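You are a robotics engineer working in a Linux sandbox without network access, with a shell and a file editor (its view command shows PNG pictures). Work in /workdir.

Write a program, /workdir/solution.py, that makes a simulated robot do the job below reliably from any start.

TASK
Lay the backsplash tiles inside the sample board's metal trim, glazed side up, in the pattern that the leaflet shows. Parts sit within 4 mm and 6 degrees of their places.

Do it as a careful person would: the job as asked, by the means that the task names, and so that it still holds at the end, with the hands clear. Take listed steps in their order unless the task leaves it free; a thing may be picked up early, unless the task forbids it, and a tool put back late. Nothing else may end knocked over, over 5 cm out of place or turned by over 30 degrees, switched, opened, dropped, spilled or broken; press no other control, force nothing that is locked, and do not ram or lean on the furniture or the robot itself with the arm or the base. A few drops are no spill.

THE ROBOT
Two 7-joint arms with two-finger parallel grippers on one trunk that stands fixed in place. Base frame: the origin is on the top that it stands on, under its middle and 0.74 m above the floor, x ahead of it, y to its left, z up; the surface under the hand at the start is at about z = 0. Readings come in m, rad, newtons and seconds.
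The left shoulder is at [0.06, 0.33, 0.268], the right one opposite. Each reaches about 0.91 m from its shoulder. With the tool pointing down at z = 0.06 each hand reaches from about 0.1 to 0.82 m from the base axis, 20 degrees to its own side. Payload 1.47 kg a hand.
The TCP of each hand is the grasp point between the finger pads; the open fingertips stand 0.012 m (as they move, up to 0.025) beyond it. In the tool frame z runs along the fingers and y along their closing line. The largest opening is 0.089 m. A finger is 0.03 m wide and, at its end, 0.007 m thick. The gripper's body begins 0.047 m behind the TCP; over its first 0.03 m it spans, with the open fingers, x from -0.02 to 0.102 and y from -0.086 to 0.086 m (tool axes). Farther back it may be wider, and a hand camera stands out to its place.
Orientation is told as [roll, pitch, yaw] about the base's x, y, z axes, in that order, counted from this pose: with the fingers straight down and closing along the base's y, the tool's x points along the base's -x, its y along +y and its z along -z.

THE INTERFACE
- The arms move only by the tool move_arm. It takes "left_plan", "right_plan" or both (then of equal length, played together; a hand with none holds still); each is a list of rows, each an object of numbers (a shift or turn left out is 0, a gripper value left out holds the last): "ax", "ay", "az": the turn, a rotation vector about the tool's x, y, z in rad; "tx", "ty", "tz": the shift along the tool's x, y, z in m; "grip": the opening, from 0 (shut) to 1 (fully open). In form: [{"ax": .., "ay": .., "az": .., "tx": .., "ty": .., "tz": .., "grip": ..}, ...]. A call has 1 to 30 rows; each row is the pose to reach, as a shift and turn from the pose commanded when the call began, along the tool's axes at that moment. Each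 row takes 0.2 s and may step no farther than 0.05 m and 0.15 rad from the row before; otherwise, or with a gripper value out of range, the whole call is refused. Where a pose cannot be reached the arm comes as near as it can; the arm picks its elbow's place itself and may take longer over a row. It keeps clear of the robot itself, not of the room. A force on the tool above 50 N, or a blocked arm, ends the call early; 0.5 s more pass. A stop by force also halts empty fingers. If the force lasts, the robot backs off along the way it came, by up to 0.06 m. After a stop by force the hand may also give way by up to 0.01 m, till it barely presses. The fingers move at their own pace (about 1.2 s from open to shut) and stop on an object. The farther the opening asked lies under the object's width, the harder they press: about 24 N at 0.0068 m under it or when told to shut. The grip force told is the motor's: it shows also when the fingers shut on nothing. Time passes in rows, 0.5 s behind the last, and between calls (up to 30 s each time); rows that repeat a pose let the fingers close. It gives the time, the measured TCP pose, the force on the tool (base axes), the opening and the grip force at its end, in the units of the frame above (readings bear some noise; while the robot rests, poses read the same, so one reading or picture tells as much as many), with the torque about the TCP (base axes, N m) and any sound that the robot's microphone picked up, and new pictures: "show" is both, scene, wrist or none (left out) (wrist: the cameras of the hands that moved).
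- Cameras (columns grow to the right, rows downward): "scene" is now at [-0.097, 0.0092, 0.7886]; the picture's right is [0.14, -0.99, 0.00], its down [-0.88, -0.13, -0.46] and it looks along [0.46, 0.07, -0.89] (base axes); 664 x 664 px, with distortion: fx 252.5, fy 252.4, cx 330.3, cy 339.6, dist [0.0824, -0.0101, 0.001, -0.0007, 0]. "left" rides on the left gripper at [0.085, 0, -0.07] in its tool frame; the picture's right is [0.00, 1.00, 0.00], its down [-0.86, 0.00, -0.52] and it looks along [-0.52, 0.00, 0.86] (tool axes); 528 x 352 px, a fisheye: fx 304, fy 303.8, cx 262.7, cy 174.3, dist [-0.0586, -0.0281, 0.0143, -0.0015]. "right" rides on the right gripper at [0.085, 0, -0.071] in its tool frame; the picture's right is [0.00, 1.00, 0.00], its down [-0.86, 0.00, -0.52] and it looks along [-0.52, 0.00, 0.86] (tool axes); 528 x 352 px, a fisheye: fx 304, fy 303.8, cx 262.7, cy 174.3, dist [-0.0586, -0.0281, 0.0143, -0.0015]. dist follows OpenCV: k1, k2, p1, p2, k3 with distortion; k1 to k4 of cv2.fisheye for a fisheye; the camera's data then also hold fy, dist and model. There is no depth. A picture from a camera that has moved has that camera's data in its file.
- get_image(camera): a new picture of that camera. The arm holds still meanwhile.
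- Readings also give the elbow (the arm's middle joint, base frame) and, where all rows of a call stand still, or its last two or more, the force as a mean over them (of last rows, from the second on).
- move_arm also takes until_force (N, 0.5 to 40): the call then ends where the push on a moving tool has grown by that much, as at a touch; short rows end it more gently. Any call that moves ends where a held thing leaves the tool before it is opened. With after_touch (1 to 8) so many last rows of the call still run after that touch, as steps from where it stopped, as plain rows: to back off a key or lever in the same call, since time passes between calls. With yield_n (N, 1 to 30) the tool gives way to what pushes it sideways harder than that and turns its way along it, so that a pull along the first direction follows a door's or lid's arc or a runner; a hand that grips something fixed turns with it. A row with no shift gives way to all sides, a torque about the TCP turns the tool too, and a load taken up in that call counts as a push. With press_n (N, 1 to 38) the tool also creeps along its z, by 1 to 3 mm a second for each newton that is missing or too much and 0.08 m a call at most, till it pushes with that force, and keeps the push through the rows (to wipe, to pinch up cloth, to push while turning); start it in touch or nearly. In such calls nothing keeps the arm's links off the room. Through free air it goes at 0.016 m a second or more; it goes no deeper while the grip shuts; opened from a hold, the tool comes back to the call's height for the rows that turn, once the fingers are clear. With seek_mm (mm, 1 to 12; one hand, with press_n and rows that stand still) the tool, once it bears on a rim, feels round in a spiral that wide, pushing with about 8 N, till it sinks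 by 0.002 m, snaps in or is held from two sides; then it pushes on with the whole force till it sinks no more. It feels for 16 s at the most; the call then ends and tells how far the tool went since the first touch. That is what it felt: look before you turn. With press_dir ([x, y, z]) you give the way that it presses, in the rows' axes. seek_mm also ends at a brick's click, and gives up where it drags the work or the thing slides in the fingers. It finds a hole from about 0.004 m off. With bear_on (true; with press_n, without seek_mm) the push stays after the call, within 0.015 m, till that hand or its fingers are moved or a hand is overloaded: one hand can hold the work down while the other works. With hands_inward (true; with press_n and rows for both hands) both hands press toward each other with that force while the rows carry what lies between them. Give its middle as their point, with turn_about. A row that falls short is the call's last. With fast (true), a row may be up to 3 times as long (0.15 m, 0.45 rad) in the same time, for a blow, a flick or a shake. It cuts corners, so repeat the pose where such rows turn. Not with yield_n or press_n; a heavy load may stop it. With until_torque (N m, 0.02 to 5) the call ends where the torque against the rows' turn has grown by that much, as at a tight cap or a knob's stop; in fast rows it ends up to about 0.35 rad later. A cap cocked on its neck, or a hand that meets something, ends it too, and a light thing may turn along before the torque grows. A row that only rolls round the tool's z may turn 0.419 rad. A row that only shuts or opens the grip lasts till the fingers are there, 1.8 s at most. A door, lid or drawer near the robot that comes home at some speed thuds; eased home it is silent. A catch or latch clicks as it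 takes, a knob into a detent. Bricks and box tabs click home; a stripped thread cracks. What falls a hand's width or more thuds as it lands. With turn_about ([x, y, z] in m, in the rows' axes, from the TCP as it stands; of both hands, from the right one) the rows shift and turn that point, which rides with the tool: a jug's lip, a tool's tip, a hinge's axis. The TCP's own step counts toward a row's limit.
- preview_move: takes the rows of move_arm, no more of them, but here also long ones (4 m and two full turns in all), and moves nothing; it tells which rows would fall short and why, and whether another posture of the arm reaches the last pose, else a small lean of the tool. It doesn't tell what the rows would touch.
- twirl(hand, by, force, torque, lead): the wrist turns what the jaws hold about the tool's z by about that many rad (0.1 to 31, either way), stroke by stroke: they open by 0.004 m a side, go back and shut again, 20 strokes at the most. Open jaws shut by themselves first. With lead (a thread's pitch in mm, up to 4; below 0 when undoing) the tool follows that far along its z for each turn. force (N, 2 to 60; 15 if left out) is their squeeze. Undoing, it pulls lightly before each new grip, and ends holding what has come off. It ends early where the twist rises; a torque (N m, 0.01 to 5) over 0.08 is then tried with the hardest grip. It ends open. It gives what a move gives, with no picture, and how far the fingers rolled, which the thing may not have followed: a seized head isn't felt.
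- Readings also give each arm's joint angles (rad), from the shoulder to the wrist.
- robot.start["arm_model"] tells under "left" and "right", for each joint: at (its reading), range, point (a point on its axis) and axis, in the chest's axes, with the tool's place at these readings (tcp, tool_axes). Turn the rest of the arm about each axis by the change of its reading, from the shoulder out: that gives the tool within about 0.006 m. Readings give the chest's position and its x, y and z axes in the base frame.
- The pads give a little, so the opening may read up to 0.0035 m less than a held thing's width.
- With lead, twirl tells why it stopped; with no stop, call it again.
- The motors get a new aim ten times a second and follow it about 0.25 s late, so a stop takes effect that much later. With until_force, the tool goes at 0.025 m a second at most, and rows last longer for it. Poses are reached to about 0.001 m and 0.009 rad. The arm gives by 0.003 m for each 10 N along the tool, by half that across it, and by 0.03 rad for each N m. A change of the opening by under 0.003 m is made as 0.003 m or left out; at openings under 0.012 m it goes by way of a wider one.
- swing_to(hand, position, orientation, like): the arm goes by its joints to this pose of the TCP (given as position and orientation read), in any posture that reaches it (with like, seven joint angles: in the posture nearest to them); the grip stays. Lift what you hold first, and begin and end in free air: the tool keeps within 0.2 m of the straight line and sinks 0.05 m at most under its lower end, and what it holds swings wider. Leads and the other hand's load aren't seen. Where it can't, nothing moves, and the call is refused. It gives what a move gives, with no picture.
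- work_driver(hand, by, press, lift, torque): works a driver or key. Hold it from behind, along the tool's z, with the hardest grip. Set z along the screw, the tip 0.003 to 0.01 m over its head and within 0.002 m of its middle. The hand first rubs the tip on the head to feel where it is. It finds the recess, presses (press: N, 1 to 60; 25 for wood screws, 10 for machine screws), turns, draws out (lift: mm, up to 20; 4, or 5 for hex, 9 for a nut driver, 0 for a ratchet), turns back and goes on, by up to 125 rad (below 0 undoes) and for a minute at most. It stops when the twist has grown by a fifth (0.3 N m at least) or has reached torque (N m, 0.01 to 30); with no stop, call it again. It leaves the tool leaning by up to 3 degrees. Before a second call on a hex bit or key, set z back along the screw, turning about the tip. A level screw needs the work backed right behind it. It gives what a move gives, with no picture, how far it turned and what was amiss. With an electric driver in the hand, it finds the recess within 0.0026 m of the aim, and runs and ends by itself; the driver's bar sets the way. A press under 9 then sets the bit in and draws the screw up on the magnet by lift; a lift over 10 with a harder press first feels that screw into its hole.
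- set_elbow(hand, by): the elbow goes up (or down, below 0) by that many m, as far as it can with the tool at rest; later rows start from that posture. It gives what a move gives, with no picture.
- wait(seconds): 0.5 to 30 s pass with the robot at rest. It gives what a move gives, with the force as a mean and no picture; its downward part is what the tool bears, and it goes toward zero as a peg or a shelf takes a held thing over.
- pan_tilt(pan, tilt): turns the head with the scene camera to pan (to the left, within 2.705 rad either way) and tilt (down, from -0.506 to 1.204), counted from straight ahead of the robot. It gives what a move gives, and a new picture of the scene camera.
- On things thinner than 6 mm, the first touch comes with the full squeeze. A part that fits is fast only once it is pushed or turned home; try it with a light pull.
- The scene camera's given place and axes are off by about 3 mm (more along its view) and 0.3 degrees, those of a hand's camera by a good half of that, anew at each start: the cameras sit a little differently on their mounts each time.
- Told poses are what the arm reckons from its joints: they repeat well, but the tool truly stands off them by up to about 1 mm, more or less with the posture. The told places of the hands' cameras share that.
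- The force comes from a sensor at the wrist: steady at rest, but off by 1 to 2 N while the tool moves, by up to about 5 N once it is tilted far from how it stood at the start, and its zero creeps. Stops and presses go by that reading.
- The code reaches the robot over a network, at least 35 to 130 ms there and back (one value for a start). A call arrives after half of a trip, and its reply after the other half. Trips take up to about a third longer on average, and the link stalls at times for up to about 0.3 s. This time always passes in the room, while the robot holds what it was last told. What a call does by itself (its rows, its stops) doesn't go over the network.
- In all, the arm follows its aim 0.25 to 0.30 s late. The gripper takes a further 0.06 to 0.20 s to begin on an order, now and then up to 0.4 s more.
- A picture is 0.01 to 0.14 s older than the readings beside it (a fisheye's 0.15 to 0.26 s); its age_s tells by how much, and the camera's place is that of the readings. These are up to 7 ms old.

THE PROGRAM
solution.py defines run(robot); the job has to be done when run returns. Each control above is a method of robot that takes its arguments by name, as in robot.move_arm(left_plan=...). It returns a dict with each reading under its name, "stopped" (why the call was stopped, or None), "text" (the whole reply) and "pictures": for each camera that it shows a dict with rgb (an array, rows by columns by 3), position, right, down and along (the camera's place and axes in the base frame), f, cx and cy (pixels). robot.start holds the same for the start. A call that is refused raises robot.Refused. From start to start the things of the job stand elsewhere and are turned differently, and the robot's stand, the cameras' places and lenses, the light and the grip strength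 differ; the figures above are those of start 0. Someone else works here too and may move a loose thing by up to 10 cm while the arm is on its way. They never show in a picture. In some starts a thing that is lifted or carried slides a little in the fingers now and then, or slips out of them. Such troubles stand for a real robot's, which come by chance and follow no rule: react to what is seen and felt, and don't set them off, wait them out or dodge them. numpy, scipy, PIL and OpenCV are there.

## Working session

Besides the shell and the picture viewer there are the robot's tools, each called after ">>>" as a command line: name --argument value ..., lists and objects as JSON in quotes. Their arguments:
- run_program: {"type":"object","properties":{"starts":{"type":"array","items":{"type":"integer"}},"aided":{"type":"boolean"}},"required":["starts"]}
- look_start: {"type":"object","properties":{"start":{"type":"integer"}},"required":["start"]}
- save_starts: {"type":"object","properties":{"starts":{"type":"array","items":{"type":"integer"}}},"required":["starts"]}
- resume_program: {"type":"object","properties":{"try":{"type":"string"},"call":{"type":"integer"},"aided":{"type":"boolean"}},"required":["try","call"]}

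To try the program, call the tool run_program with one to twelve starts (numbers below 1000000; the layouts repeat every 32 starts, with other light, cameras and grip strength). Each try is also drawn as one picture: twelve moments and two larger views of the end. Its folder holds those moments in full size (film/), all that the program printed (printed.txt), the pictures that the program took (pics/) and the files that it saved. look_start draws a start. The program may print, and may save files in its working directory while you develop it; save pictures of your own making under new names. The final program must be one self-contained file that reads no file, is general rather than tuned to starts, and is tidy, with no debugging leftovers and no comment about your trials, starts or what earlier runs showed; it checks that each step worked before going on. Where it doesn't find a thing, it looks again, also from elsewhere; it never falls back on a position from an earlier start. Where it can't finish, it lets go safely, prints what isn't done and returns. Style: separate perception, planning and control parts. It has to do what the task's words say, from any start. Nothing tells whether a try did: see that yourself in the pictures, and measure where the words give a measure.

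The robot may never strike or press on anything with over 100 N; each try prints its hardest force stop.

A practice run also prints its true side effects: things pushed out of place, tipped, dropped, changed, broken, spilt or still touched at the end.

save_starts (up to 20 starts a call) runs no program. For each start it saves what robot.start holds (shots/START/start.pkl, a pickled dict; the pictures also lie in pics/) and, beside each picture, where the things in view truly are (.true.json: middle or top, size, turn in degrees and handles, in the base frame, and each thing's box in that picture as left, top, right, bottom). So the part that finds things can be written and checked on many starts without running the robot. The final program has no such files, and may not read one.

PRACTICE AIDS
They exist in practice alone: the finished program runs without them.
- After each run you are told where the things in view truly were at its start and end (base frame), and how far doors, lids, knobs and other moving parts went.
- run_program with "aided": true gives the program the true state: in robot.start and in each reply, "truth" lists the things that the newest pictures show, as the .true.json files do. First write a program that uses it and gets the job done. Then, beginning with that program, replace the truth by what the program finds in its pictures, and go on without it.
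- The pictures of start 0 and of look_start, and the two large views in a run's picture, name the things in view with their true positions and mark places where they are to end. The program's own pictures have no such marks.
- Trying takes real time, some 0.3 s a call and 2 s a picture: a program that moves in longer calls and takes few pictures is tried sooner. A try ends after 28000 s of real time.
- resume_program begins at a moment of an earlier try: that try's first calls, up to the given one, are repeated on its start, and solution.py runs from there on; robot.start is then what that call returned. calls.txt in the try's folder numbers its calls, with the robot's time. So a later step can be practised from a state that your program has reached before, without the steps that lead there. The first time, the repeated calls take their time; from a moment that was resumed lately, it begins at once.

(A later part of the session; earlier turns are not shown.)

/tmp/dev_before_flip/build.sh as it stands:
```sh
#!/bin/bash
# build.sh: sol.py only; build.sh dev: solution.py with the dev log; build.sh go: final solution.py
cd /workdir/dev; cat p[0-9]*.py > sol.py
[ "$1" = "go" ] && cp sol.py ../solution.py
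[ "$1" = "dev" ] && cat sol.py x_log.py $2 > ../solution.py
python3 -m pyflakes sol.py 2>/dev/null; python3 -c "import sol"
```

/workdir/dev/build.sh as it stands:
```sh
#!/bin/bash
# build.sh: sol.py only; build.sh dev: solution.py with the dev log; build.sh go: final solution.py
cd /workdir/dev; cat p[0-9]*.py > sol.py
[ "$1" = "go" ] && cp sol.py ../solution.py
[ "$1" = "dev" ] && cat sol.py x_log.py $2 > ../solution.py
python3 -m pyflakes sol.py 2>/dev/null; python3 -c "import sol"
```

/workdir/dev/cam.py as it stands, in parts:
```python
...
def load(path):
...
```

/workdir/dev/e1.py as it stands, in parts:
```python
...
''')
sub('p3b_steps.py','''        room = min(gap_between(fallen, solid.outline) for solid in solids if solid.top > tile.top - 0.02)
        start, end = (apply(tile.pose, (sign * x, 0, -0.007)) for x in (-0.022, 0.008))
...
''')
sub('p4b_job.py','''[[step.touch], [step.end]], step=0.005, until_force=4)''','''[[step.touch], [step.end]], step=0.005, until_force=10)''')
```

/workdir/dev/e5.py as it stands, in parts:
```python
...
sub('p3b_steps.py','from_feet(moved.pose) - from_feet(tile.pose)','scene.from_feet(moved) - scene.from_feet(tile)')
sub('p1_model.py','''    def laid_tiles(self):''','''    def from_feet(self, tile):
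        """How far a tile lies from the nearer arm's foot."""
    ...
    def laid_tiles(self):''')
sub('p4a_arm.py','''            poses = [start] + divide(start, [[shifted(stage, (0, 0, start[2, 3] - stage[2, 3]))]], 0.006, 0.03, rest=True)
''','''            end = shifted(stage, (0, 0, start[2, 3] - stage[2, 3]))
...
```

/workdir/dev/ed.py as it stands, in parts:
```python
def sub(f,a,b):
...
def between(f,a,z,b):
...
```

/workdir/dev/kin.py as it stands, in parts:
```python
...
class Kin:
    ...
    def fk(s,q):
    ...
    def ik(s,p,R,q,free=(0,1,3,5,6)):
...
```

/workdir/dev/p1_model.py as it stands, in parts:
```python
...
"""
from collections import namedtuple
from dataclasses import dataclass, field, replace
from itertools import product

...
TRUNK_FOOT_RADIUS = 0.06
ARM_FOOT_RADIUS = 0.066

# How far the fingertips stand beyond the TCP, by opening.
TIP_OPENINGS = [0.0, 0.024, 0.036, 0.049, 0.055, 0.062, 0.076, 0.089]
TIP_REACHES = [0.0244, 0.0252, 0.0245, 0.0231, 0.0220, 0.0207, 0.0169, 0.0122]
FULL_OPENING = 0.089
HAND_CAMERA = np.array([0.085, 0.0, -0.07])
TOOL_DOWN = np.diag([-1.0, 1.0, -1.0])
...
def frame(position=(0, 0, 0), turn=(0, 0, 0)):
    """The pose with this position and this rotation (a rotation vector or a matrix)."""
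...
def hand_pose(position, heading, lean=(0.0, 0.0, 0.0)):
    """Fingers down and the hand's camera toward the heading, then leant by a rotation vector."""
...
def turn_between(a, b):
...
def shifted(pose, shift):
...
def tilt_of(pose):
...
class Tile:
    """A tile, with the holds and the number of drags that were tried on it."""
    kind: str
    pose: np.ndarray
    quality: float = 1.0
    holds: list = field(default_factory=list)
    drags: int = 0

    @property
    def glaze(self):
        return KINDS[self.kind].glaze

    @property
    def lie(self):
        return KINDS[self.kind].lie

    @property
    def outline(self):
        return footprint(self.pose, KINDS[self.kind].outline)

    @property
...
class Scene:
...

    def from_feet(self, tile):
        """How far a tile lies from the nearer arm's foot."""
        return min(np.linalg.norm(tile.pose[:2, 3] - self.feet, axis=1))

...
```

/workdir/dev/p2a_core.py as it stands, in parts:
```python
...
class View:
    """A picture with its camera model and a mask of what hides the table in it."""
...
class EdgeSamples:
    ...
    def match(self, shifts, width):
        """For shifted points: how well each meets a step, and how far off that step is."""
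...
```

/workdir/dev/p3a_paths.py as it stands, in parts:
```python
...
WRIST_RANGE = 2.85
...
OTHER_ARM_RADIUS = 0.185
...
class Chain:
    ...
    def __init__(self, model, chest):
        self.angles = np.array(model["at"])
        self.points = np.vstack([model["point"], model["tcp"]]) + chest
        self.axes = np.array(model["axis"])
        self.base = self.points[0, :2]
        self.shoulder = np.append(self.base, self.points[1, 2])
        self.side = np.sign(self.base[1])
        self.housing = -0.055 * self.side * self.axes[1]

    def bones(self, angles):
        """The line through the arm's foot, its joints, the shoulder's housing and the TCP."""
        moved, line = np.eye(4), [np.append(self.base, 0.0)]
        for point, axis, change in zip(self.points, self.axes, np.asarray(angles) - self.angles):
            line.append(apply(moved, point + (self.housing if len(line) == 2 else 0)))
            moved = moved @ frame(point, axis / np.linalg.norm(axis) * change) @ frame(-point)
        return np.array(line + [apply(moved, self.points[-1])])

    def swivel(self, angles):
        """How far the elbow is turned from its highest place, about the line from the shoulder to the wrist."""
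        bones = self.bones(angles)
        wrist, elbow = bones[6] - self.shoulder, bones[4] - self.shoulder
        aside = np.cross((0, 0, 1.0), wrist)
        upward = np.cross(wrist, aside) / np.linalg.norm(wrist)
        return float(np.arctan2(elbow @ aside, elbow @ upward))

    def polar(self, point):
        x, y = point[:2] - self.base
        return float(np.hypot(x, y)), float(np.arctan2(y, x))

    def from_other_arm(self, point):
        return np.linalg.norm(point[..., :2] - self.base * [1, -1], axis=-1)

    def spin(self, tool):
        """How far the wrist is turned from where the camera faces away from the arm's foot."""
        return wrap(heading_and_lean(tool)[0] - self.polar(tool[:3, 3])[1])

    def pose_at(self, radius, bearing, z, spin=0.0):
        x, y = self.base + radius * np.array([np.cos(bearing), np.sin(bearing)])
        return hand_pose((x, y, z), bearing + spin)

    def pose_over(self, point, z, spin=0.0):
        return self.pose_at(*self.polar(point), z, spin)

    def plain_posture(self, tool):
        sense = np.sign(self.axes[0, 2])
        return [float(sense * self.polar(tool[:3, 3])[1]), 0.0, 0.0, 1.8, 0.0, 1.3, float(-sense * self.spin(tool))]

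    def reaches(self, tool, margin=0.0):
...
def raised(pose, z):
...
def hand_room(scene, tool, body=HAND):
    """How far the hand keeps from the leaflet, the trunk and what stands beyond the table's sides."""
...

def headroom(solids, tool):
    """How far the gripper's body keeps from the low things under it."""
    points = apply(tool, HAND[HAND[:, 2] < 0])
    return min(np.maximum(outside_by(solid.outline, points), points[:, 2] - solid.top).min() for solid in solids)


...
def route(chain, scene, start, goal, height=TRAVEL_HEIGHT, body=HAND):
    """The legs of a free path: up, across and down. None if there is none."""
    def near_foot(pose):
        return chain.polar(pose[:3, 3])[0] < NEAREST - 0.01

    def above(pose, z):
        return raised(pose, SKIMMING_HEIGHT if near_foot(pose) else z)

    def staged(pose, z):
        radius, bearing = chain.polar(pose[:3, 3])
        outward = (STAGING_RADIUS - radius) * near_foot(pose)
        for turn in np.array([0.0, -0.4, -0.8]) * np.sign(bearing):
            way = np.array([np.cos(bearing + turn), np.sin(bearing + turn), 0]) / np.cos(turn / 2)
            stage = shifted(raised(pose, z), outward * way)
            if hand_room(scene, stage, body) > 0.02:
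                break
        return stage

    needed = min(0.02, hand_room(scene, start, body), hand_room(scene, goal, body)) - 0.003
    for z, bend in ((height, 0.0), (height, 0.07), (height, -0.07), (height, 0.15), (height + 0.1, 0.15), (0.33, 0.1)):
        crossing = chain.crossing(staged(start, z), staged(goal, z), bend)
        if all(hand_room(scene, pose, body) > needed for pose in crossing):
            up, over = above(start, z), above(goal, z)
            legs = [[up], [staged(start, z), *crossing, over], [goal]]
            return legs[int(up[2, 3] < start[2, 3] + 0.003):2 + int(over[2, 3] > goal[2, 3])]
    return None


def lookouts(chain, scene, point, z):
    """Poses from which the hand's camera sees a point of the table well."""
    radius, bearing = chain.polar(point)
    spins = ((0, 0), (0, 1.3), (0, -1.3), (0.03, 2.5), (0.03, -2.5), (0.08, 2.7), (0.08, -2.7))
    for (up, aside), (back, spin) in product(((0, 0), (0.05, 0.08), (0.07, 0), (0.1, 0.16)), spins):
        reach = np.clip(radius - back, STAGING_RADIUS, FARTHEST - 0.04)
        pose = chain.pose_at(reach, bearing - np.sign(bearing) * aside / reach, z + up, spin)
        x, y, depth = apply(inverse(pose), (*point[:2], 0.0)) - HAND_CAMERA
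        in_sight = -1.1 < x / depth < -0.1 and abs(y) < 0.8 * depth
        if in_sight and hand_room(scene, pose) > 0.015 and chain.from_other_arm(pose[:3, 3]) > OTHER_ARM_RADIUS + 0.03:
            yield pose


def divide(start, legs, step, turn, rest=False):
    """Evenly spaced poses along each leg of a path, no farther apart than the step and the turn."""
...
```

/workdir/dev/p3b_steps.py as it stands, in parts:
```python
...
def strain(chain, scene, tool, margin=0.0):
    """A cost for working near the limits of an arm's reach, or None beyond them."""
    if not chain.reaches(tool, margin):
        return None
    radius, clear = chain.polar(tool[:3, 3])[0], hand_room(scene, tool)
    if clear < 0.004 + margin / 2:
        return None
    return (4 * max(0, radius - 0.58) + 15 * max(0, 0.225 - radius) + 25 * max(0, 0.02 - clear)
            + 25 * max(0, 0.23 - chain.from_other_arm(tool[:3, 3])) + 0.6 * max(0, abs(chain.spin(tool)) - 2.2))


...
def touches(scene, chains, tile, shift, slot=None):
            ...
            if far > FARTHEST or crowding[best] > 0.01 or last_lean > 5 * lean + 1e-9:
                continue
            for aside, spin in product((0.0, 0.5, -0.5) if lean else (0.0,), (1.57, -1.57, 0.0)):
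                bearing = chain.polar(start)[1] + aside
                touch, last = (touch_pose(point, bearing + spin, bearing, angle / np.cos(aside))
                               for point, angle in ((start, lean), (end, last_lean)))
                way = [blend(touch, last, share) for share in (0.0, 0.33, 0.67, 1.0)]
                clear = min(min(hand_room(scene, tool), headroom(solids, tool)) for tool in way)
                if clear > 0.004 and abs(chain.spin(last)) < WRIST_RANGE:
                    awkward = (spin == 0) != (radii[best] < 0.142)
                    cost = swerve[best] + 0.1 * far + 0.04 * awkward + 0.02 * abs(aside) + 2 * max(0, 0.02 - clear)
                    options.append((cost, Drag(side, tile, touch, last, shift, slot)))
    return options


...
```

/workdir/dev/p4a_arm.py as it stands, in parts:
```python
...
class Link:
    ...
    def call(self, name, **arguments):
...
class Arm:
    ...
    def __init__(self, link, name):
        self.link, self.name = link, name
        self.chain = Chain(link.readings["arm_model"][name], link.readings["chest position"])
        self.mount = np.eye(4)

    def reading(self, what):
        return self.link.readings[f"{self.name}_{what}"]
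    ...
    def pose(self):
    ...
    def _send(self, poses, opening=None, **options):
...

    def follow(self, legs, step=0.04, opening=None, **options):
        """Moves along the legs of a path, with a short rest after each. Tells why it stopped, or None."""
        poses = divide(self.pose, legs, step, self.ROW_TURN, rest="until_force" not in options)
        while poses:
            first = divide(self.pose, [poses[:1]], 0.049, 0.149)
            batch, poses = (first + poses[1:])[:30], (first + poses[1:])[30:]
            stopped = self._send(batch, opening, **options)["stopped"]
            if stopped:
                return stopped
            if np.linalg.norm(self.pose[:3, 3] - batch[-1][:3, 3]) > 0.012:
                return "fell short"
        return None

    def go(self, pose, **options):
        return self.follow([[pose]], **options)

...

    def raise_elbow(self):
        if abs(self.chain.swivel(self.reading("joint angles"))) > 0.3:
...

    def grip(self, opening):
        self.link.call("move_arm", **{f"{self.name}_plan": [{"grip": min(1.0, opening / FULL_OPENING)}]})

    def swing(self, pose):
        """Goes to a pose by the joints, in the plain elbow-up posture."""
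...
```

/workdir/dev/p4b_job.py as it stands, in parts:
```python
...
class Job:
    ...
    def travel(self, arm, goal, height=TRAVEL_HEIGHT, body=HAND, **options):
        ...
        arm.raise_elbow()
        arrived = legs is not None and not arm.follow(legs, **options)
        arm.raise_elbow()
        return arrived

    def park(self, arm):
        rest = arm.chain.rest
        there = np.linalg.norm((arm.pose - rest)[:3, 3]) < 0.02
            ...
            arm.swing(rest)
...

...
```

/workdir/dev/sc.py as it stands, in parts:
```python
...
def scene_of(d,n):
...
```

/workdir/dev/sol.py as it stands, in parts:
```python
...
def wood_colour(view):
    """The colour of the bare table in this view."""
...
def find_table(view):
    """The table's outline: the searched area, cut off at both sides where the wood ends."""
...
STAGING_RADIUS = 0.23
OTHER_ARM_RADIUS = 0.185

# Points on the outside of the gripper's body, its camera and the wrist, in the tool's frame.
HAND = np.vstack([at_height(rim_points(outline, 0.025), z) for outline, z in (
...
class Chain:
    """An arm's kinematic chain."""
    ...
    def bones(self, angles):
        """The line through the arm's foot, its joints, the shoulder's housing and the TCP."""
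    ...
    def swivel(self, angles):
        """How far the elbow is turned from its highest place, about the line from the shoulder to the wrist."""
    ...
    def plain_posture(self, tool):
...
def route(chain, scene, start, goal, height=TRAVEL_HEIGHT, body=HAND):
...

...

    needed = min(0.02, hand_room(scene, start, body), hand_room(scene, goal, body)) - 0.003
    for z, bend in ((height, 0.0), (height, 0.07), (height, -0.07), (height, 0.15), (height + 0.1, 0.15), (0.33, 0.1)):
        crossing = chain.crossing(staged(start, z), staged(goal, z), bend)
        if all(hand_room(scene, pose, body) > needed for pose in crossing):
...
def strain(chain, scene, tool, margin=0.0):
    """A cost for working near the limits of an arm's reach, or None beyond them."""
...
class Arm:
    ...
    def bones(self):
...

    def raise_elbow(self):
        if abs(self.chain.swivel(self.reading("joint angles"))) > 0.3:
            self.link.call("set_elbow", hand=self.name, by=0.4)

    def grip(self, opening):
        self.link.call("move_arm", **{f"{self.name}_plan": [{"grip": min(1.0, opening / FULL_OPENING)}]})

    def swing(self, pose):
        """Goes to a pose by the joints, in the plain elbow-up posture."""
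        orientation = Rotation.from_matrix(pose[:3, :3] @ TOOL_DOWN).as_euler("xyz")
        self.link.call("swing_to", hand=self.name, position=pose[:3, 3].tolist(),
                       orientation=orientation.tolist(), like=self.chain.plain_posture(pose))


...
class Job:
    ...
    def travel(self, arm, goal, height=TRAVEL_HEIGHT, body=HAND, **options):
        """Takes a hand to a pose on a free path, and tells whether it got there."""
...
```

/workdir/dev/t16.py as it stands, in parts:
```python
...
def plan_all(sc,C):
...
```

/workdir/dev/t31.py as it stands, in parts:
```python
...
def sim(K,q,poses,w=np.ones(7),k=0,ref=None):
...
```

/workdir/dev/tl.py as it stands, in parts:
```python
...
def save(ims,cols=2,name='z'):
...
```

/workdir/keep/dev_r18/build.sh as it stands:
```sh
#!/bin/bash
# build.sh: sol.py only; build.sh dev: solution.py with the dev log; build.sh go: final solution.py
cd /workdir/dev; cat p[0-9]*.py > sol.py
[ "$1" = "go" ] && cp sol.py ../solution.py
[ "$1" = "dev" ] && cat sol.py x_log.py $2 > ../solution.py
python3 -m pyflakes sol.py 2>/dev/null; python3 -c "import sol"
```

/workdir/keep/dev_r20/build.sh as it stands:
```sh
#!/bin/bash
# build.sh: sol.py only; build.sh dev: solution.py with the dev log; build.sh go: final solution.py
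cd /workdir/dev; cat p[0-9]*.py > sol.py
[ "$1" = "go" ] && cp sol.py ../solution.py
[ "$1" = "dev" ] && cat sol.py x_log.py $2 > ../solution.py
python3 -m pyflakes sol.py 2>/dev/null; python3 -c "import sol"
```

```bash
cd /workdir/dev
python3 - <<'E'
from tl import *
ims=[]
for s in range(32):
    c=[f for n in (s,s+32) for f in sorted(glob.glob(f'../keep/r1[589]/{n}/pics/*scene.png')+glob.glob(f'../keep/r2[01]/{n}/pics/*scene.png'))[1:2]]
    if not c: print('none',s);continue
    v=View(load(c[0]));v.wood=wood_colour(v);print(s,find_table(v)[[0,2],1],end='; ')
    ims.append(cv2.resize(v.rgb.astype(np.uint8),(170,170),interpolation=cv2.INTER_AREA))
save(ims,8)
print()
for f in sorted(glob.glob('../keep/r1[89]/*/log.json')+glob.glob('../keep/r20/*/log.json')):
    L=json.load(open(f));st=pickle.load(open(f[:-8]+'start.pkl','rb'));ch=Chain(st['arm_model']['left'],st['chest position'])
    out=[(i,r['left_position'],r['left_elbow'],round(ch.swivel(r['left_joint angles']),2),round(ch.bones(r['left_joint angles'])[5,1],2)) for i,c in enumerate(L,1) if 'left_position' in (r:=c.get('reply',{})) and max(map(abs,r['left_orientation'][:2]))>1]
    if out: print(f[8:-9],max(out,key=lambda o:o[2][1]))
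E
```

```text
0 [-0.52  0.72]; 1 [-0.66  0.56]; 2 [-0.52  0.72]; 3 [-0.61  0.61]; 4 [-0.61  0.61]; 5 [-0.57  0.66]; 6 [-0.51  0.72]; 7 [-0.62  0.61]; 8 [-0.72  0.51]; 9 [-0.61  0.62]; 10 [-0.53  0.73]; 11 [-0.67  0.56]; 12 [-0.61  0.61]; 13 [-0.68  0.56]; 14 [-0.62  0.62]; 15 [-0.72  0.52]; 16 [-0.62  0.6 ]; 17 [-0.62  0.61]; 18 [-0.68  0.56]; 19 [-0.61  0.61]; 20 [-0.42  0.79]; 21 [-0.72  0.51]; 22 [-0.52  0.72]; 23 [-0.72  0.51]; 24 [-0.61  0.61]; 25 [-0.58  0.66]; 26 [-0.47  0.75]; 27 [-0.8   0.43]; 28 [-0.58  0.67]; 29 [-0.61  0.62]; 30 [-0.72  0.52]; 31 [-0.62  0.61]; 
r18/19 (135, [0.3607, 0.0471, 0.1679], [0.1579, 0.2531, 0.5389], -0.22, np.float64(0.29))
r20/45 (132, [0.3603, 0.0506, 0.1672], [0.163, 0.29, 0.544], -0.1, np.float64(0.3))
```

View /workdir/pics/z.png

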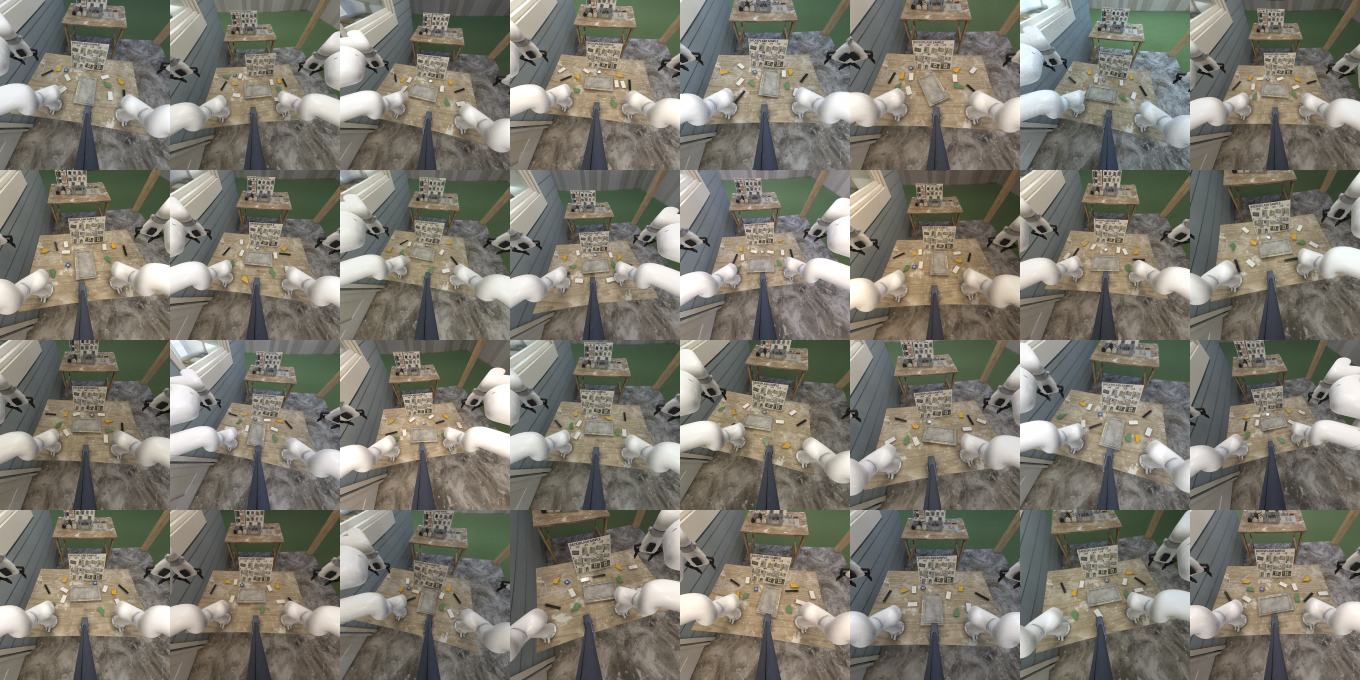

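```bash
cd /workdir/dev; python3 - <<'E'
from ed import *
# model
sub('p1_model.py','''ARM_FOOT_RADIUS = 0.066
''','''ARM_FOOT_RADIUS = 0.066

# A wall runs along the table's left side, this far from its edge.
WALL_GAP = 0.17
ELBOW_RADIUS = 0.125
''')
sub('p1_model.py','''    def from_feet(self, tile):''','''    @property
    def wall(self):
        return self.table[:, 1].max() + WALL_GAP

    def from_feet(self, tile):''')
# chain
between('p3a_paths.py','''        self.housing = -0.055''','''    def swivel(self''','''        self.housing = -0.055 * self.side * self.axes[1]
        self.upper_arm, self.forearm = np.linalg.norm(np.diff(self.points[[1, 3, 5]], axis=0), axis=1)
        self.hand_length = (self.points[-1] - self.points[5]) @ self.axes[6] * -1
        self.wrist_offset = np.linalg.norm(np.cross(self.points[-1] - self.points[5], self.axes[6]))

    def links(self, angles):
        """How the foot and each link stand, as motions from where the model has them."""
        motions = [np.eye(4)]
        for point, axis, change in zip(self.points, self.axes, np.asarray(angles) - self.angles):
            motions.append(motions[-1] @ frame(point, axis / np.linalg.norm(axis) * change) @ frame(-point))
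        return motions

    def bones(self, angles):
        """The line through the arm's foot, its joints, the shoulder's housing and the TCP."""
        points = self.points + np.outer(np.arange(len(self.points)) == 1, self.housing)
        return np.array([np.append(self.base, 0.0), *map(apply, self.links(angles), points)])

    def postures(self, angles, poses):
        """The joint angles at each next pose of a path. The arm turns its joints as little as it can."""
        for here, there in zip(poses, poses[1:]):
            twist = np.append((there - here)[:3, 3], here[:3, :3] @ turn_between(here, there))
            for _ in range(2):
                links = self.links(angles)
                points = np.array([*map(apply, links, self.points)])
                axes = np.array([link[:3, :3] @ axis for link, axis in zip(links, self.axes)])
                jacobian = np.hstack([np.cross(axes, points[-1] - points[:-1]), axes])
                angles = angles + jacobian @ np.linalg.solve(jacobian.T @ jacobian + 1e-5 * np.eye(6), twist / 2)
            yield angles

    def raised_elbow(self, tool):
        """The point of the table under the elbow when that is at its highest."""
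        flange = tool[:3, 3] - self.hand_length * tool[:3, 2]
        radius, bearing = self.polar(flange)
        out, up = radius - self.wrist_offset, flange[2] - self.shoulder[2]
        span = np.hypot(out, up)
        cosine = (self.upper_arm ** 2 + span ** 2 - self.forearm ** 2) / (2 * self.upper_arm * span)
        reach = self.upper_arm * np.cos(np.arctan2(up, out) + np.arccos(np.clip(cosine, -1, 1)))
        return self.base + reach * np.array([np.cos(bearing), np.sin(bearing)])

''')
sub('p3a_paths.py',"(self.points[-1] - self.points[5]) @ self.axes[6] * -1","abs((self.points[-1] - self.points[5]) @ self.axes[6])")
sub('p3a_paths.py','''    @property
    def rest(self):
        return self.pose_at(0.30, 0.6 * self.side, 0.33)

''','')
sub('p3a_paths.py','''def headroom(solids, tool):''','''def spares_wall(chain, scene, tool):
    """Whether the raised elbow keeps off the wall with the hand in this pose."""
    return chain.raised_elbow(tool)[1] < scene.wall - ELBOW_RADIUS - 0.025


def rest_pose(chain, scene):
    """Where a hand waits: out to its side, but less far unless there is known to be room."""
    wide, narrow = (chain.pose_at(0.30, bearing * chain.side, 0.33) for bearing in (0.6, 0.4))
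    return wide if scene and hand_room(scene, wide) > 0.02 else narrow


def headroom(solids, tool):''')
sub('p3a_paths.py',"if all(hand_room(scene, pose, body) > needed for pose in crossing):","if all(hand_room(scene, pose, body) > needed and spares_wall(chain, scene, pose) for pose in crossing):")
sub('p3a_paths.py','''        if in_sight and hand_room(scene, pose) > 0.015 and chain.from_other_arm(pose[:3, 3]) > OTHER_ARM_RADIUS + 0.03:
            yield pose''','''        if (in_sight and hand_room(scene, pose) > 0.015 and spares_wall(chain, scene, pose)
                and chain.from_other_arm(pose[:3, 3]) > OTHER_ARM_RADIUS + 0.03):
            yield pose''')
sub('p3b_steps.py','''    if not chain.reaches(tool, margin):
        return None''','''    if not chain.reaches(tool, margin) or not spares_wall(chain, scene, raised(tool, 0.13 + margin)):
        return None''')
sub('p3b_steps.py','''                if clear > 0.004 and abs(chain.spin(last)) < WRIST_RANGE:
''','''                spared = all(spares_wall(chain, scene, shifted(tool, (0, 0, 0.05))) for tool in (touch, last))
                if clear > 0.004 and spared and abs(chain.spin(last)) < WRIST_RANGE:
''')
# arm
sub('p4a_arm.py','''        self.mount = np.eye(4)

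    def reading''','''        self.mount = np.eye(4)

    def reading''')
between('p4a_arm.py','''    def follow(self''','''    def go(self''','''    def _rows_till_astray(self, poses, wall):
        """After how many of these poses the elbow has to be put back up, as it drifts aside along the way."""
        for count, angles in enumerate(self.chain.postures(self.reading("joint angles"), [self.pose, *poses])):
            near_wall = self.chain.bones(angles)[4, 1] > wall - ELBOW_RADIUS - 0.03
            astray = abs(self.chain.swivel(angles)) > (0.1 if near_wall else 0.9) or abs(angles[2]) > 1.1
            if astray and count >= (1 if near_wall else 3):
                return count
        return len(poses)

    def follow(self, legs, step=0.04, opening=None, wall=None, **options):
        """Moves along the legs of a path, with a short rest after each. Tells why it stopped, or None.

        Where the wall's place is given, the elbow is minded on the way.
        """
        poses = divide(self.pose, legs, step, self.ROW_TURN, rest="until_force" not in options)
        while poses:
            poses = divide(self.pose, [poses[:1]], 0.049, 0.149) + poses[1:]
            count = 30 if wall is None else self._rows_till_astray(poses[:30], wall)
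            batch, poses = poses[:count], poses[count:]
            stopped = self._send(batch, opening, **options)["stopped"]
            if stopped:
                return stopped
            if np.linalg.norm(self.pose[:3, 3] - batch[-1][:3, 3]) > 0.012:
                return "fell short"
            if poses and count < 30:
                self.straighten()
        return None

''')
between('p4a_arm.py','''    def raise_elbow(self''','''    def grip(self''','''    def raise_elbow(self, tolerance=0.3):
        if abs(self.chain.swivel(self.reading("joint angles"))) > tolerance:
            self.link.call("set_elbow", hand=self.name, by=0.4)

    def straighten(self):
        """Raises the elbow and, if the shoulder is turning over, turns that back. The hand stays where it is."""
        self.raise_elbow(0.04)
        angles = self.reading("joint angles")
        if abs(angles[2]) > 0.5 and abs(self.chain.swivel(angles)) < 0.3 and tilt_of(self.pose) < 0.05:
            with suppress(self.link.robot.Refused):
                self.swing(self.pose)

''')
sub('p1_model.py','from collections import namedtuple\n','from collections import namedtuple\nfrom contextlib import suppress\n')
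# job
sub('p4b_job.py',"not arm.follow(legs, **options)","not arm.follow(legs, wall=self.scene.wall, **options)")
sub('p4b_job.py',"rest = arm.chain.rest","rest = rest_pose(arm.chain, self.scene)")
E
./build.sh; grep -n "\.rest\b" p*.py; cat t16.py
```

```text
from mp import *
import time,sys
def plan_all(sc,C):
    at=None;out=[]
    for i,sl in enumerate(PATTERN):
        for k in range(5):
            st=next((x for x in next_steps(sc,C,i,at) if whole_path(C[x.side],sc,C[x.side].rest,x)),None)
            if st is None: out.append('NONE');break
            at=st.side
            if isinstance(st,Drag): out.append(f'drag{at[0]}{st.tile.pose[:2,3].round(2)}+{st.shift.round(2)}t{tilt_of(st.touch):.2f}');st.tile.pose=shifted(st.tile.pose,(*st.shift,0));st.tile.drags+=1
            elif st.slot is None: out.append('hand'+at[0]+str(st.target[:2,3].round(2)));st.tile.pose=st.target
            else: out.append(at[0]+('%.1f'%st.grasp.cost if st.grasp.cost>0.05 else ''));sc.loose.remove(st.tile);sc.laid[i]=seat_pose(i);break
        else: out.append('STUCK')
    return out
if __name__=='__main__':
  for s in map(int,sys.argv[1:]) if sys.argv[1:] else STARTS:
    sc=scene_of(s);t=time.time();print(s,' '.join(plan_all(sc,chains(s))),round(time.time()-t,1),flush=True)
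```

```bash
cd /workdir/dev; cat > t32.py <<'E'
from tl import *
from kin import Kin
R=[]
for f in sorted(glob.glob('../keep/r1[89]/*/log.json')+glob.glob('../keep/r20/*/log.json')):
    L=json.load(open(f));st=pickle.load(open(f[:-8]+'start.pkl','rb'));rd=st
    C={s:Chain(st['arm_model'][s],st['chest position']) for s in('left','right')}
    for c in L:
        r=c.get('reply',{})
        if 'left_position' not in r: continue
        if c['name']=='set_elbow':
            s=c['args']['hand'];a,b=rd[s+'_joint angles'],r[s+'_joint angles']
            R.append((a[1],a[2],C[s].swivel(a),b[1],b[2],C[s].swivel(b),np.linalg.norm(np.subtract(rd[s+'_position'],r[s+'_position']))*1000))
        rd=r
R=np.array(R);print(len(R),'after sw',np.percentile(np.abs(R[:,5]),[25,50,75,90,99]),'before',np.percentile(np.abs(R[:,2]),[25,50,75,90,99]))
print(R[np.abs(R[:,1])>0.9][:60])
# deviation of a joint-space line to the plain posture
K=Kin(st['arm_model']['left'],np.array(st['chest position']));ch=C['left']
for r,z in((0.23,.1),(0.3,.1),(0.36,.08),(0.39,.1),(0.42,.1),(0.5,.1),(0.6,.1),(0.3,.3)):
    p=ch.pose_at(r,0,z);q0,_=K.ik(p[:3,3],p[:3,:3],ch.plain_posture(p));row=[];q=q0.copy()
    for j3 in np.arange(0.1,1.51,0.1):
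        q[2]=j3;q,e=K.ik(p[:3,3],p[:3,:3],q,free=(0,1,3,4,5,6))
        if e<1e-3 and abs(j3*ch.swivel(q))<0.2: row.append('%.1f/%.2f:%s'%(j3,abs(j3*ch.swivel(q)),((ch.bones((q+q0)/2)[-1]-p[:3,3])*1000).round()))
    print(r,z,'elbow',ch.raised_elbow(p).round(3),ch.bones(q0)[4,:2].round(3),*row[-2:])
E
python3 t32.py
```

```text
306 after sw [0.16 0.22 0.28 0.34 0.62] before [0.35 0.42 0.57 0.87 1.46]
[[-0.34  1.42 -0.37 -0.08  1.06 -0.07  0.1 ]
 [-0.89  1.03 -0.9  -0.46  0.49 -0.25  1.16]
 [-0.37  0.95 -0.31 -0.33  0.82 -0.24  0.2 ]
 [-0.8   1.26 -0.88 -0.3   0.98 -0.28  0.71]
 [-0.35  1.49 -0.39 -0.12  1.44 -0.13  1.06]
 [ 0.45  1.31  0.45  0.15  0.64  0.09  0.28]
 [-0.49  0.94 -0.42 -0.37  0.65 -0.24  0.94]
 [-0.55  1.78 -0.58 -0.19  2.65 -0.1   0.88]
 [ 0.91  2.46  0.94  0.74  2.63  0.58  0.47]
 [-0.77  1.15 -0.81 -0.34  0.69 -0.25  1.  ]
 [-0.47  1.93 -0.47 -0.3   2.24 -0.25  0.86]
 [ 0.89  2.48  0.9   0.74  2.63  0.59  0.59]
 [-0.92 -1.13  0.82 -0.91 -1.12  0.8   0.1 ]
 [-1.01 -1.53  1.03 -0.09 -1.61  0.09  1.03]
 [-0.41 -2.16  0.34 -0.25 -2.76  0.09  0.41]
 [-0.38 -2.06  0.34 -0.33 -2.15  0.28  0.51]
 [-0.35 -1.82  0.36 -0.28 -1.9   0.28  0.42]
 [-0.79  1.06 -0.8  -0.39  0.51 -0.22  0.66]
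 [ 0.76  1.1  -0.67  0.47  0.57 -0.25  0.36]
 [-0.47  1.59 -0.51 -0.15  1.83 -0.16  1.22]
 [ 0.91  2.46  0.94  0.73  2.63  0.58  0.94]
 [-0.66  0.93 -0.62 -0.44  0.55 -0.27  0.3 ]
 [-0.36  1.38 -0.39 -0.12  1.11 -0.12  0.67]
 [-0.41  1.82 -0.43 -0.22  2.14 -0.2   0.46]
 [ 0.91  2.45  0.94  0.74  2.63  0.58  0.54]
 [-0.73  1.05 -0.74 -0.37  0.46 -0.19  1.21]
 [-0.48  1.31 -0.52 -0.22  1.08 -0.22  0.66]
 [-0.54  1.46 -0.6  -0.15  1.42 -0.16  0.51]
 [ 0.43  1.31  0.42  0.26  1.1   0.24  0.82]
 [ 0.41  1.68  0.45  0.21  1.71  0.23  0.22]
 [ 0.94  2.45  0.99  0.76  2.62  0.62  0.1 ]
 [ 0.91  2.46  0.94  0.73  2.63  0.58  0.22]
 [-0.36  1.37 -0.39 -0.15  1.18 -0.16  0.14]
 [ 0.39  1.78  0.43  0.19  1.94  0.2   0.32]
 [ 0.89  2.48  0.9   0.71  2.68  0.5   0.67]
 [-0.51  0.99 -0.49 -0.29  0.34 -0.11  0.73]
 [-0.71  1.33 -0.79 -0.17  0.9  -0.15  0.94]
 [-1.25 -1.18 -1.11 -1.25 -1.17 -1.11  0.24]
 [-1.5  -1.46 -1.46 -1.45 -1.44 -1.41  0.22]
 [-1.35 -1.32 -1.33 -0.45 -0.49 -0.21  0.66]
 [-0.92  1.1  -0.96 -0.36  0.26 -0.1   1.23]
 [-0.39  1.88 -0.41 -0.2   2.33 -0.16  0.7 ]
 [ 0.91  2.47  0.94  0.74  2.64  0.58  0.59]
 [-0.98  1.05 -1.02 -0.41  0.16 -0.08  0.81]
 [-0.48  1.94 -0.48 -0.33  2.22 -0.28  0.6 ]
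 [ 0.9   2.47  0.92  0.72  2.67  0.53  0.54]
 [-0.33  1.38 -0.36 -0.12  1.11 -0.12  0.99]
 [-0.88  1.02 -0.89 -0.46  0.48 -0.25  0.51]
 [-0.81  1.25 -0.88 -0.29  0.89 -0.26  0.82]
 [-0.34  1.46 -0.38 -0.1   1.3  -0.11  1.03]
 [ 0.4   1.28  0.39  0.22  1.01  0.19  0.1 ]
 [-0.94 -1.15  0.84 -0.63 -0.53  0.31  0.33]
 [-0.56  1.78 -0.59 -0.21  2.48 -0.14  0.24]
 [ 0.9   2.46  0.93  0.71  2.67  0.51  1.18]
 [-1.24 -1.6  -1.26 -0.28 -2.7  -0.12  0.51]
 [ 0.33 -1.94  0.32  0.26 -2.07  0.23  0.5 ]
 [ 0.45 -2.19  0.39  0.4  -2.28  0.33  0.32]
 [ 0.68 -2.74  0.43  0.66 -2.82  0.34  0.67]
 [-0.74  1.16 -0.78 -0.26  0.34 -0.1   0.86]
 [-0.47  1.9  -0.48 -0.31  2.16 -0.28  0.52]]
0.23 0.1 elbow [-0.09  0.33] [-0.09  0.33] 0.4/0.12:[0. 0. 2.] 0.5/0.19:[0. 0. 4.]
0.3 0.1 elbow [0.01 0.33] [0.01 0.33] 0.5/0.10:[ 1. -0.  3.] 0.6/0.15:[ 2. -1.  5.]
0.36 0.08 elbow [0.09 0.33] [0.09 0.33] 1.0/0.14:[ 3. -2.  8.] 1.1/0.19:[ 5. -2. 11.]
0.39 0.1 elbow [0.1  0.33] [0.1  0.33] 1.1/0.11:[ 3. -1.  7.] 1.2/0.16:[ 4. -2. 11.]
0.42 0.1 elbow [0.12 0.33] [0.12 0.33] 1.2/0.13:[-4.  1. -9.] 1.3/0.19:[ -7.   2. -15.]
0.5 0.1 elbow [0.19 0.33] [0.19 0.33] 0.6/0.11:[-3. -0. -7.] 0.7/0.16:[ -5.  -0. -10.]
0.6 0.1 elbow [0.26 0.33] [0.26 0.33] 0.4/0.09:[-3. -1. -6.] 0.5/0.14:[-4. -1. -9.]
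0.3 0.3 elbow [-0.07  0.33] [-0.07  0.33] 0.3/0.09:[-1. -0.  3.] 0.4/0.16:[-3. -0.  5.]
```

```bash
cd /workdir/dev; python3 - <<'E'
from ed import *
between('p3a_paths.py','def spares_wall(','def rest_pose(','''def elbow_room(chain, scene, tool):
    """How much room to spare the raised elbow has to the wall, with the hand in this pose."""
    return scene.wall - ELBOW_CLEARANCE - chain.raised_elbow(tool)[1]


''')
sub('p1_model.py','ELBOW_RADIUS = 0.125\n','')
sub('p3a_paths.py','OTHER_ARM_RADIUS = 0.185\n','OTHER_ARM_RADIUS = 0.185\nELBOW_CLEARANCE = 0.15\n')
sub('p3a_paths.py',"if all(hand_room(scene, pose, body) > needed and spares_wall(chain, scene, pose) for pose in crossing):","if all(hand_room(scene, pose, body) > needed and elbow_room(chain, scene, pose) > spare for pose in crossing):")
sub('p3a_paths.py',"hand_room(scene, goal, body)) - 0.003\n","hand_room(scene, goal, body)) - 0.003\n    spare = min(0.0, elbow_room(chain, scene, raised(start, height))) - 0.003\n")
sub('p3a_paths.py',"and spares_wall(chain, scene, pose)\n","and elbow_room(chain, scene, pose) > 0\n")
sub('p3b_steps.py',"or not spares_wall(chain, scene, raised(tool, 0.13 + margin)):","or elbow_room(chain, scene, raised(tool, 0.13)) < margin:")
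sub('p3b_steps.py','''                spared = all(spares_wall(chain, scene, shifted(tool, (0, 0, 0.05))) for tool in (touch, last))
                if clear > 0.004 and spared and abs''','''                spare = min(elbow_room(chain, scene, shifted(tool, (0, 0, 0.05))) for tool in (touch, last))
                if clear > 0.004 and spare > 0 and abs''')
between('p4a_arm.py','''    def _rows_till_astray''','''    def go(self''','''    def _rows_till_astray(self, poses, wall):
        """After how many of these poses the arm has to be straightened, as its elbow drifts toward the wall's reach."""
        if self.chain.base[1] + self.chain.upper_arm < wall - ELBOW_CLEARANCE + 0.02:
            return len(poses)
        path = [self.pose, *poses]
        for count, angles in enumerate(self.chain.postures(self.reading("joint angles"), path)):
            swivel, twist = abs(self.chain.swivel(angles)), abs(angles[2])
            near_wall = self.chain.bones(angles)[4, 1] > wall - ELBOW_CLEARANCE
            crossing = np.abs(path[count + 1] - path[count])[:2].max() > 0.002
            if count and crossing and (swivel * twist > 0.1 or twist > 0.7 or near_wall and swivel > 0.1):
                return count
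        return len(poses)

    def follow(self, legs, step=0.04, opening=None, wall=np.inf, **options):
        """Moves along the legs of a path, with a short rest after each. Tells why it stopped, or None."""
        poses = divide(self.pose, legs, step, self.ROW_TURN, rest="until_force" not in options)
        while poses:
            poses = divide(self.pose, [poses[:1]], 0.049, 0.149) + poses[1:]
            count = self._rows_till_astray(poses[:30], wall)
            batch, poses = poses[:count], poses[count:]
            stopped = self._send(batch, opening, **options)["stopped"]
            if stopped:
                return stopped
            if np.linalg.norm(self.pose[:3, 3] - batch[-1][:3, 3]) > 0.012:
                return "fell short"
            if poses and count < 30:
                self.straighten()
        return None

''')
sub('p4a_arm.py','"""After how many of these poses the arm has to be straightened, as its elbow drifts toward the wall\'s reach."""','"""After how many of these poses the arm has to be straightened, if its drifting elbow could reach the wall."""')
between('p4a_arm.py','''    def raise_elbow(self''','''    def grip(self''','''    def raise_elbow(self):
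        if abs(self.chain.swivel(self.reading("joint angles"))) > 0.3:
            self.link.call("set_elbow", hand=self.name, by=0.4)

    def straighten(self):
        """Swings back into the plain posture on the spot. From far off it that would stir the hand too much."""
        angles = self.reading("joint angles")
        if abs(angles[2] * self.chain.swivel(angles)) < 0.2 and not self.is_twisted and tilt_of(self.pose) < 0.05:
            with suppress(self.link.robot.Refused):
                self.swing(self.pose)
        self.raise_elbow()

''')
sub('t16.py','C[x.side].rest','rest_pose(C[x.side],sc)')
E
./build.sh; awk 'length>120' sol.py; cat mp.py | head -40
cat > t33.py <<'E'
from sc import *
import t31
# prediction against the logged end postures
E=[]
st={}
for d,i,s,K,q,poses,qe,_ in t31.data:
    ch=Chain.__new__(Chain);ch.angles=K.at;ch.points=np.vstack([K.pt,K.tcp]);ch.axes=K.ax
    x,R,_,_=K.fk(q);*_,last=ch.postures(q,[frame(x,R),*poses]);E.append(np.abs(last-qe).max())
print('prediction error',np.percentile(E,[50,75,90,100]))
E
python3 t33.py
```

```text
from gd import *
def scene_of(s):
    f=f'/tmp/scene{s}.pkl'
    import os
    if not os.path.exists(f):
        G=gather(s);V=survey_views(s);C=chains(s)
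        b=find_board(V[:1]);l=find_leaflet(V[0]);tb=find_table(V[0])
        c=calibrate_hand([wview(p) for tag,cam,p,rd in G if tag=='cal' and cam=='left'],b)
        sc=Scene(levelled(c.pose,0),l,tb,[c.base for c in C.values()])
        V[0].pose=V[0].told@calibrate_head(V[0],sc.board);sc.leaflet=find_leaflet(V[0])
        for v in V: v.hide_leaflet(sc.leaflet)
        J=Job.__new__(Job);J.scene=sc;J.note_tiles(V[:3],False);pickle.dump(sc,open(f,'wb'))
    return pickle.load(open(f,'rb'))
COL={'green':(0,140,0),'yellow':(220,170,0),'liner':(20,20,20),'white':(255,255,255),'flower':(40,60,220)}
def plan_map(sc,k=520):
    im=np.full((int(.86*k),int(1.6*k),3),120,np.uint8)
    px=lambda o:np.column_stack([(0.8-o[:,1])*k,(0.79-o[:,0])*k]).round().astype(np.int32)
    cv2.fillPoly(im,[px(sc.table)],(190,165,125))
    for s in sc.uprights(): cv2.fillPoly(im,[px(s.outline)],(90,90,110))
    cv2.fillPoly(im,[px(footprint(sc.board,PLATE))],(150,150,150))
    for f in sc.feet: cv2.polylines(im,[px(disc(f,NEAREST))],True,(200,0,0))
    for i,sl in enumerate(PATTERN):
        cv2.polylines(im,[px(Tile(sl.kind,sc.board@slot_pose(sl)).outline)],True,COL[sl.kind])
        if i in(0,10): cv2.putText(im,str(i),tuple(map(int,px((sc.board@slot_pose(sl))[None,:2,3])[0]-(6,-4))),0,0.4,(0,0,0))
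    for t in sc.loose+sc.laid_tiles(): cv2.fillPoly(im,[px(t.outline)],COL[t.kind])
    return im
if __name__=='__main__':
    import sys;save([plan_map(scene_of(int(s)),400) for s in sys.argv[1:]],2)
prediction error [0.04 0.05 0.07 0.27]
```

```bash
cd /workdir/dev; cat > t34.py <<'E'
from sc import *
from kin import Kin
import t31,t16,sys,time
class Fake:
    class Refused(Exception): pass
    def __init__(s,st):
        s.start=dict(st);s.K=Kin(st['arm_model']['left'],np.array(st['chest position']));s.q=np.array(st['left_joint angles']);s.ys=[];s.swings=0;s.elb=0;s.dev=[]
    def rd(s):
        x,R,P,_=s.K.fk(s.q)
        return {'left_position':x,'left_orientation':Rotation.from_matrix(R@TOOL_DOWN).as_euler('xyz'),'left_joint angles':s.q.copy(),'stopped':None}
    def move_arm(s,left_plan,**k):
        x,R,_,_=s.K.fk(s.q);T=frame(x,R)
        for w in left_plan:
            s.q=t31.sim(s.K,s.q,[T@frame([w[k] for k in('tx','ty','tz')],[w[k] for k in('ax','ay','az')])]);s.ys.append(s.K.fk(s.q)[2][3,1])
        return s.rd()
    def swing_to(s,hand,position,orientation,like):
        q,e=s.K.ik(np.array(position),Rotation.from_euler('xyz',orientation).as_matrix()@TOOL_DOWN,like);assert e<1e-3
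        s.dev.append((s.K.fk((q+s.q)/2)[0]-position)[2]);s.q=q;s.swings+=1;return s.rd()
    def set_elbow(s,**k): s.elb+=1;return s.rd()
def table_of(d):
    v=View(load(sorted(glob.glob(d+'/pics/*scene.png'))[1]));v.wood=wood_colour(v);return find_table(v)
for d,pics in (('../keep/r22/27','../keep/r21/27'),('../keep/r20/53',)*2):
    st=pickle.load(open(d+'/start.pkl','rb'));sc=scene_of(d,33);sc.table=table_of(pics)
    F=Fake(st);J=Job(F);J.scene=sc;a=J.arms['left'];a.swing(rest_pose(a.chain,sc));F.dev=[]
    rng=np.random.default_rng(0);n=fails=0
    while n<80:
        p=hand_pose((rng.uniform(.08,.55),rng.uniform(-.2,.45),.07),rng.uniform(-3.14,3.14))
        if n%4==3: p=rest_pose(a.chain,sc)
        elif strain(a.chain,sc,p) is None: continue
        n+=1;fails+=not J.travel(a,p)
    print(d,'wall',sc.wall,'nearest %.3f'%(sc.wall-max(F.ys)),'no route',fails,'swings',F.swings,'set_elbow',F.elb,'dev mm',np.percentile(F.dev,[0,50,100])*1000)
    C=J.chains;print(' '.join(t16.plan_all(sc,C)))
for d in ['r19/33','r19/40','r19/43','r20/45','r20/47','r18/18','r18/21','r18/23','r18/20']:
    d='../keep/'+d;st=pickle.load(open(d+'/start.pkl','rb'))
    n=next(int(m[1]) for l in open(d+'/trace.txt').read().split('choose_tiles')[1].split('\n') if (m:=re.match(r'\s*#(\d+)',l)))
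    sc=scene_of(d,n);sc.table=table_of(d);C={s:Chain(st['arm_model'][s],st['chest position']) for s in('left','right')}
    print(d,len(sc.loose),' '.join(t16.plan_all(sc,C)),flush=True)
E
time python3 t34.py
```

```text
../keep/r22/27 wall 0.5950000000000001 nearest 0.153 no route 1 swings 35 set_elbow 2 dev mm [-6.56  1.86  3.6 ]
r l r r r l r r r handr[ 0.15 -0.07] l0.2 r
../keep/r20/53 wall 0.68 nearest 0.179 no route 0 swings 42 set_elbow 0 dev mm [-6.57  1.91  3.95]
l l l l l l r r r r dragr[ 0.21 -0.4 ]+[ 0.06 -0.06]t0.35 r
../keep/r19/33 11 l l l l l l r dragr[ 0.17 -0.32]+[ 0.07 -0.16]t0.50 r r r r
../keep/r19/40 11 r r r r l l l0.4 dragr[ 0.17 -0.45]+[ 0.04 -0.05]t0.35 r l l r0.1
../keep/r19/43 11 l l r r l0.4 r r0.4 dragr[ 0.04 -0.21]+[0.04 0.09]t0.57 l0.4 dragl[0.18 0.37]+[ 0.11 -0.02]t0.49 l r l0.2
../keep/r20/45 11 l l l l r l l0.2 r r r dragr[ 0.22 -0.41]+[0.04 0.  ]t0.22 r
../keep/r20/47 11 l l dragl[0.21 0.31]+[ 0.04 -0.03]t0.38 l0.2 l r r r l dragr[ 0.18 -0.25]+[0.02 0.06]t0.40 r0.2 r r
../keep/r18/18 11 dragl[0.22 0.34]+[0.   0.16]t0.33 l l l l l l r r r r0.2 dragr[ 0.19 -0.33]+[0.11 0.02]t0.50 r
../keep/r18/21 11 l l l l l l r r r r0.1 dragr[ 0.21 -0.4 ]+[ 0.06 -0.06]t0.36 r
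../keep/r18/23 11 l0.1 l l l l l r r r0.4 r l0.2
../keep/r18/20 11 l handl[0.39 0.49] l l l l l r dragl[0.18 0.38]+[0.   0.14]t0.49 l r dragr[ 0.13 -0.17]+[0.03 0.04]t0.28 r r
real	1m4.010s
user	1m2.402s
sys	0m0.272s
```

```bash
cd /workdir; dev/build.sh dev
```

```text
(no output)
```

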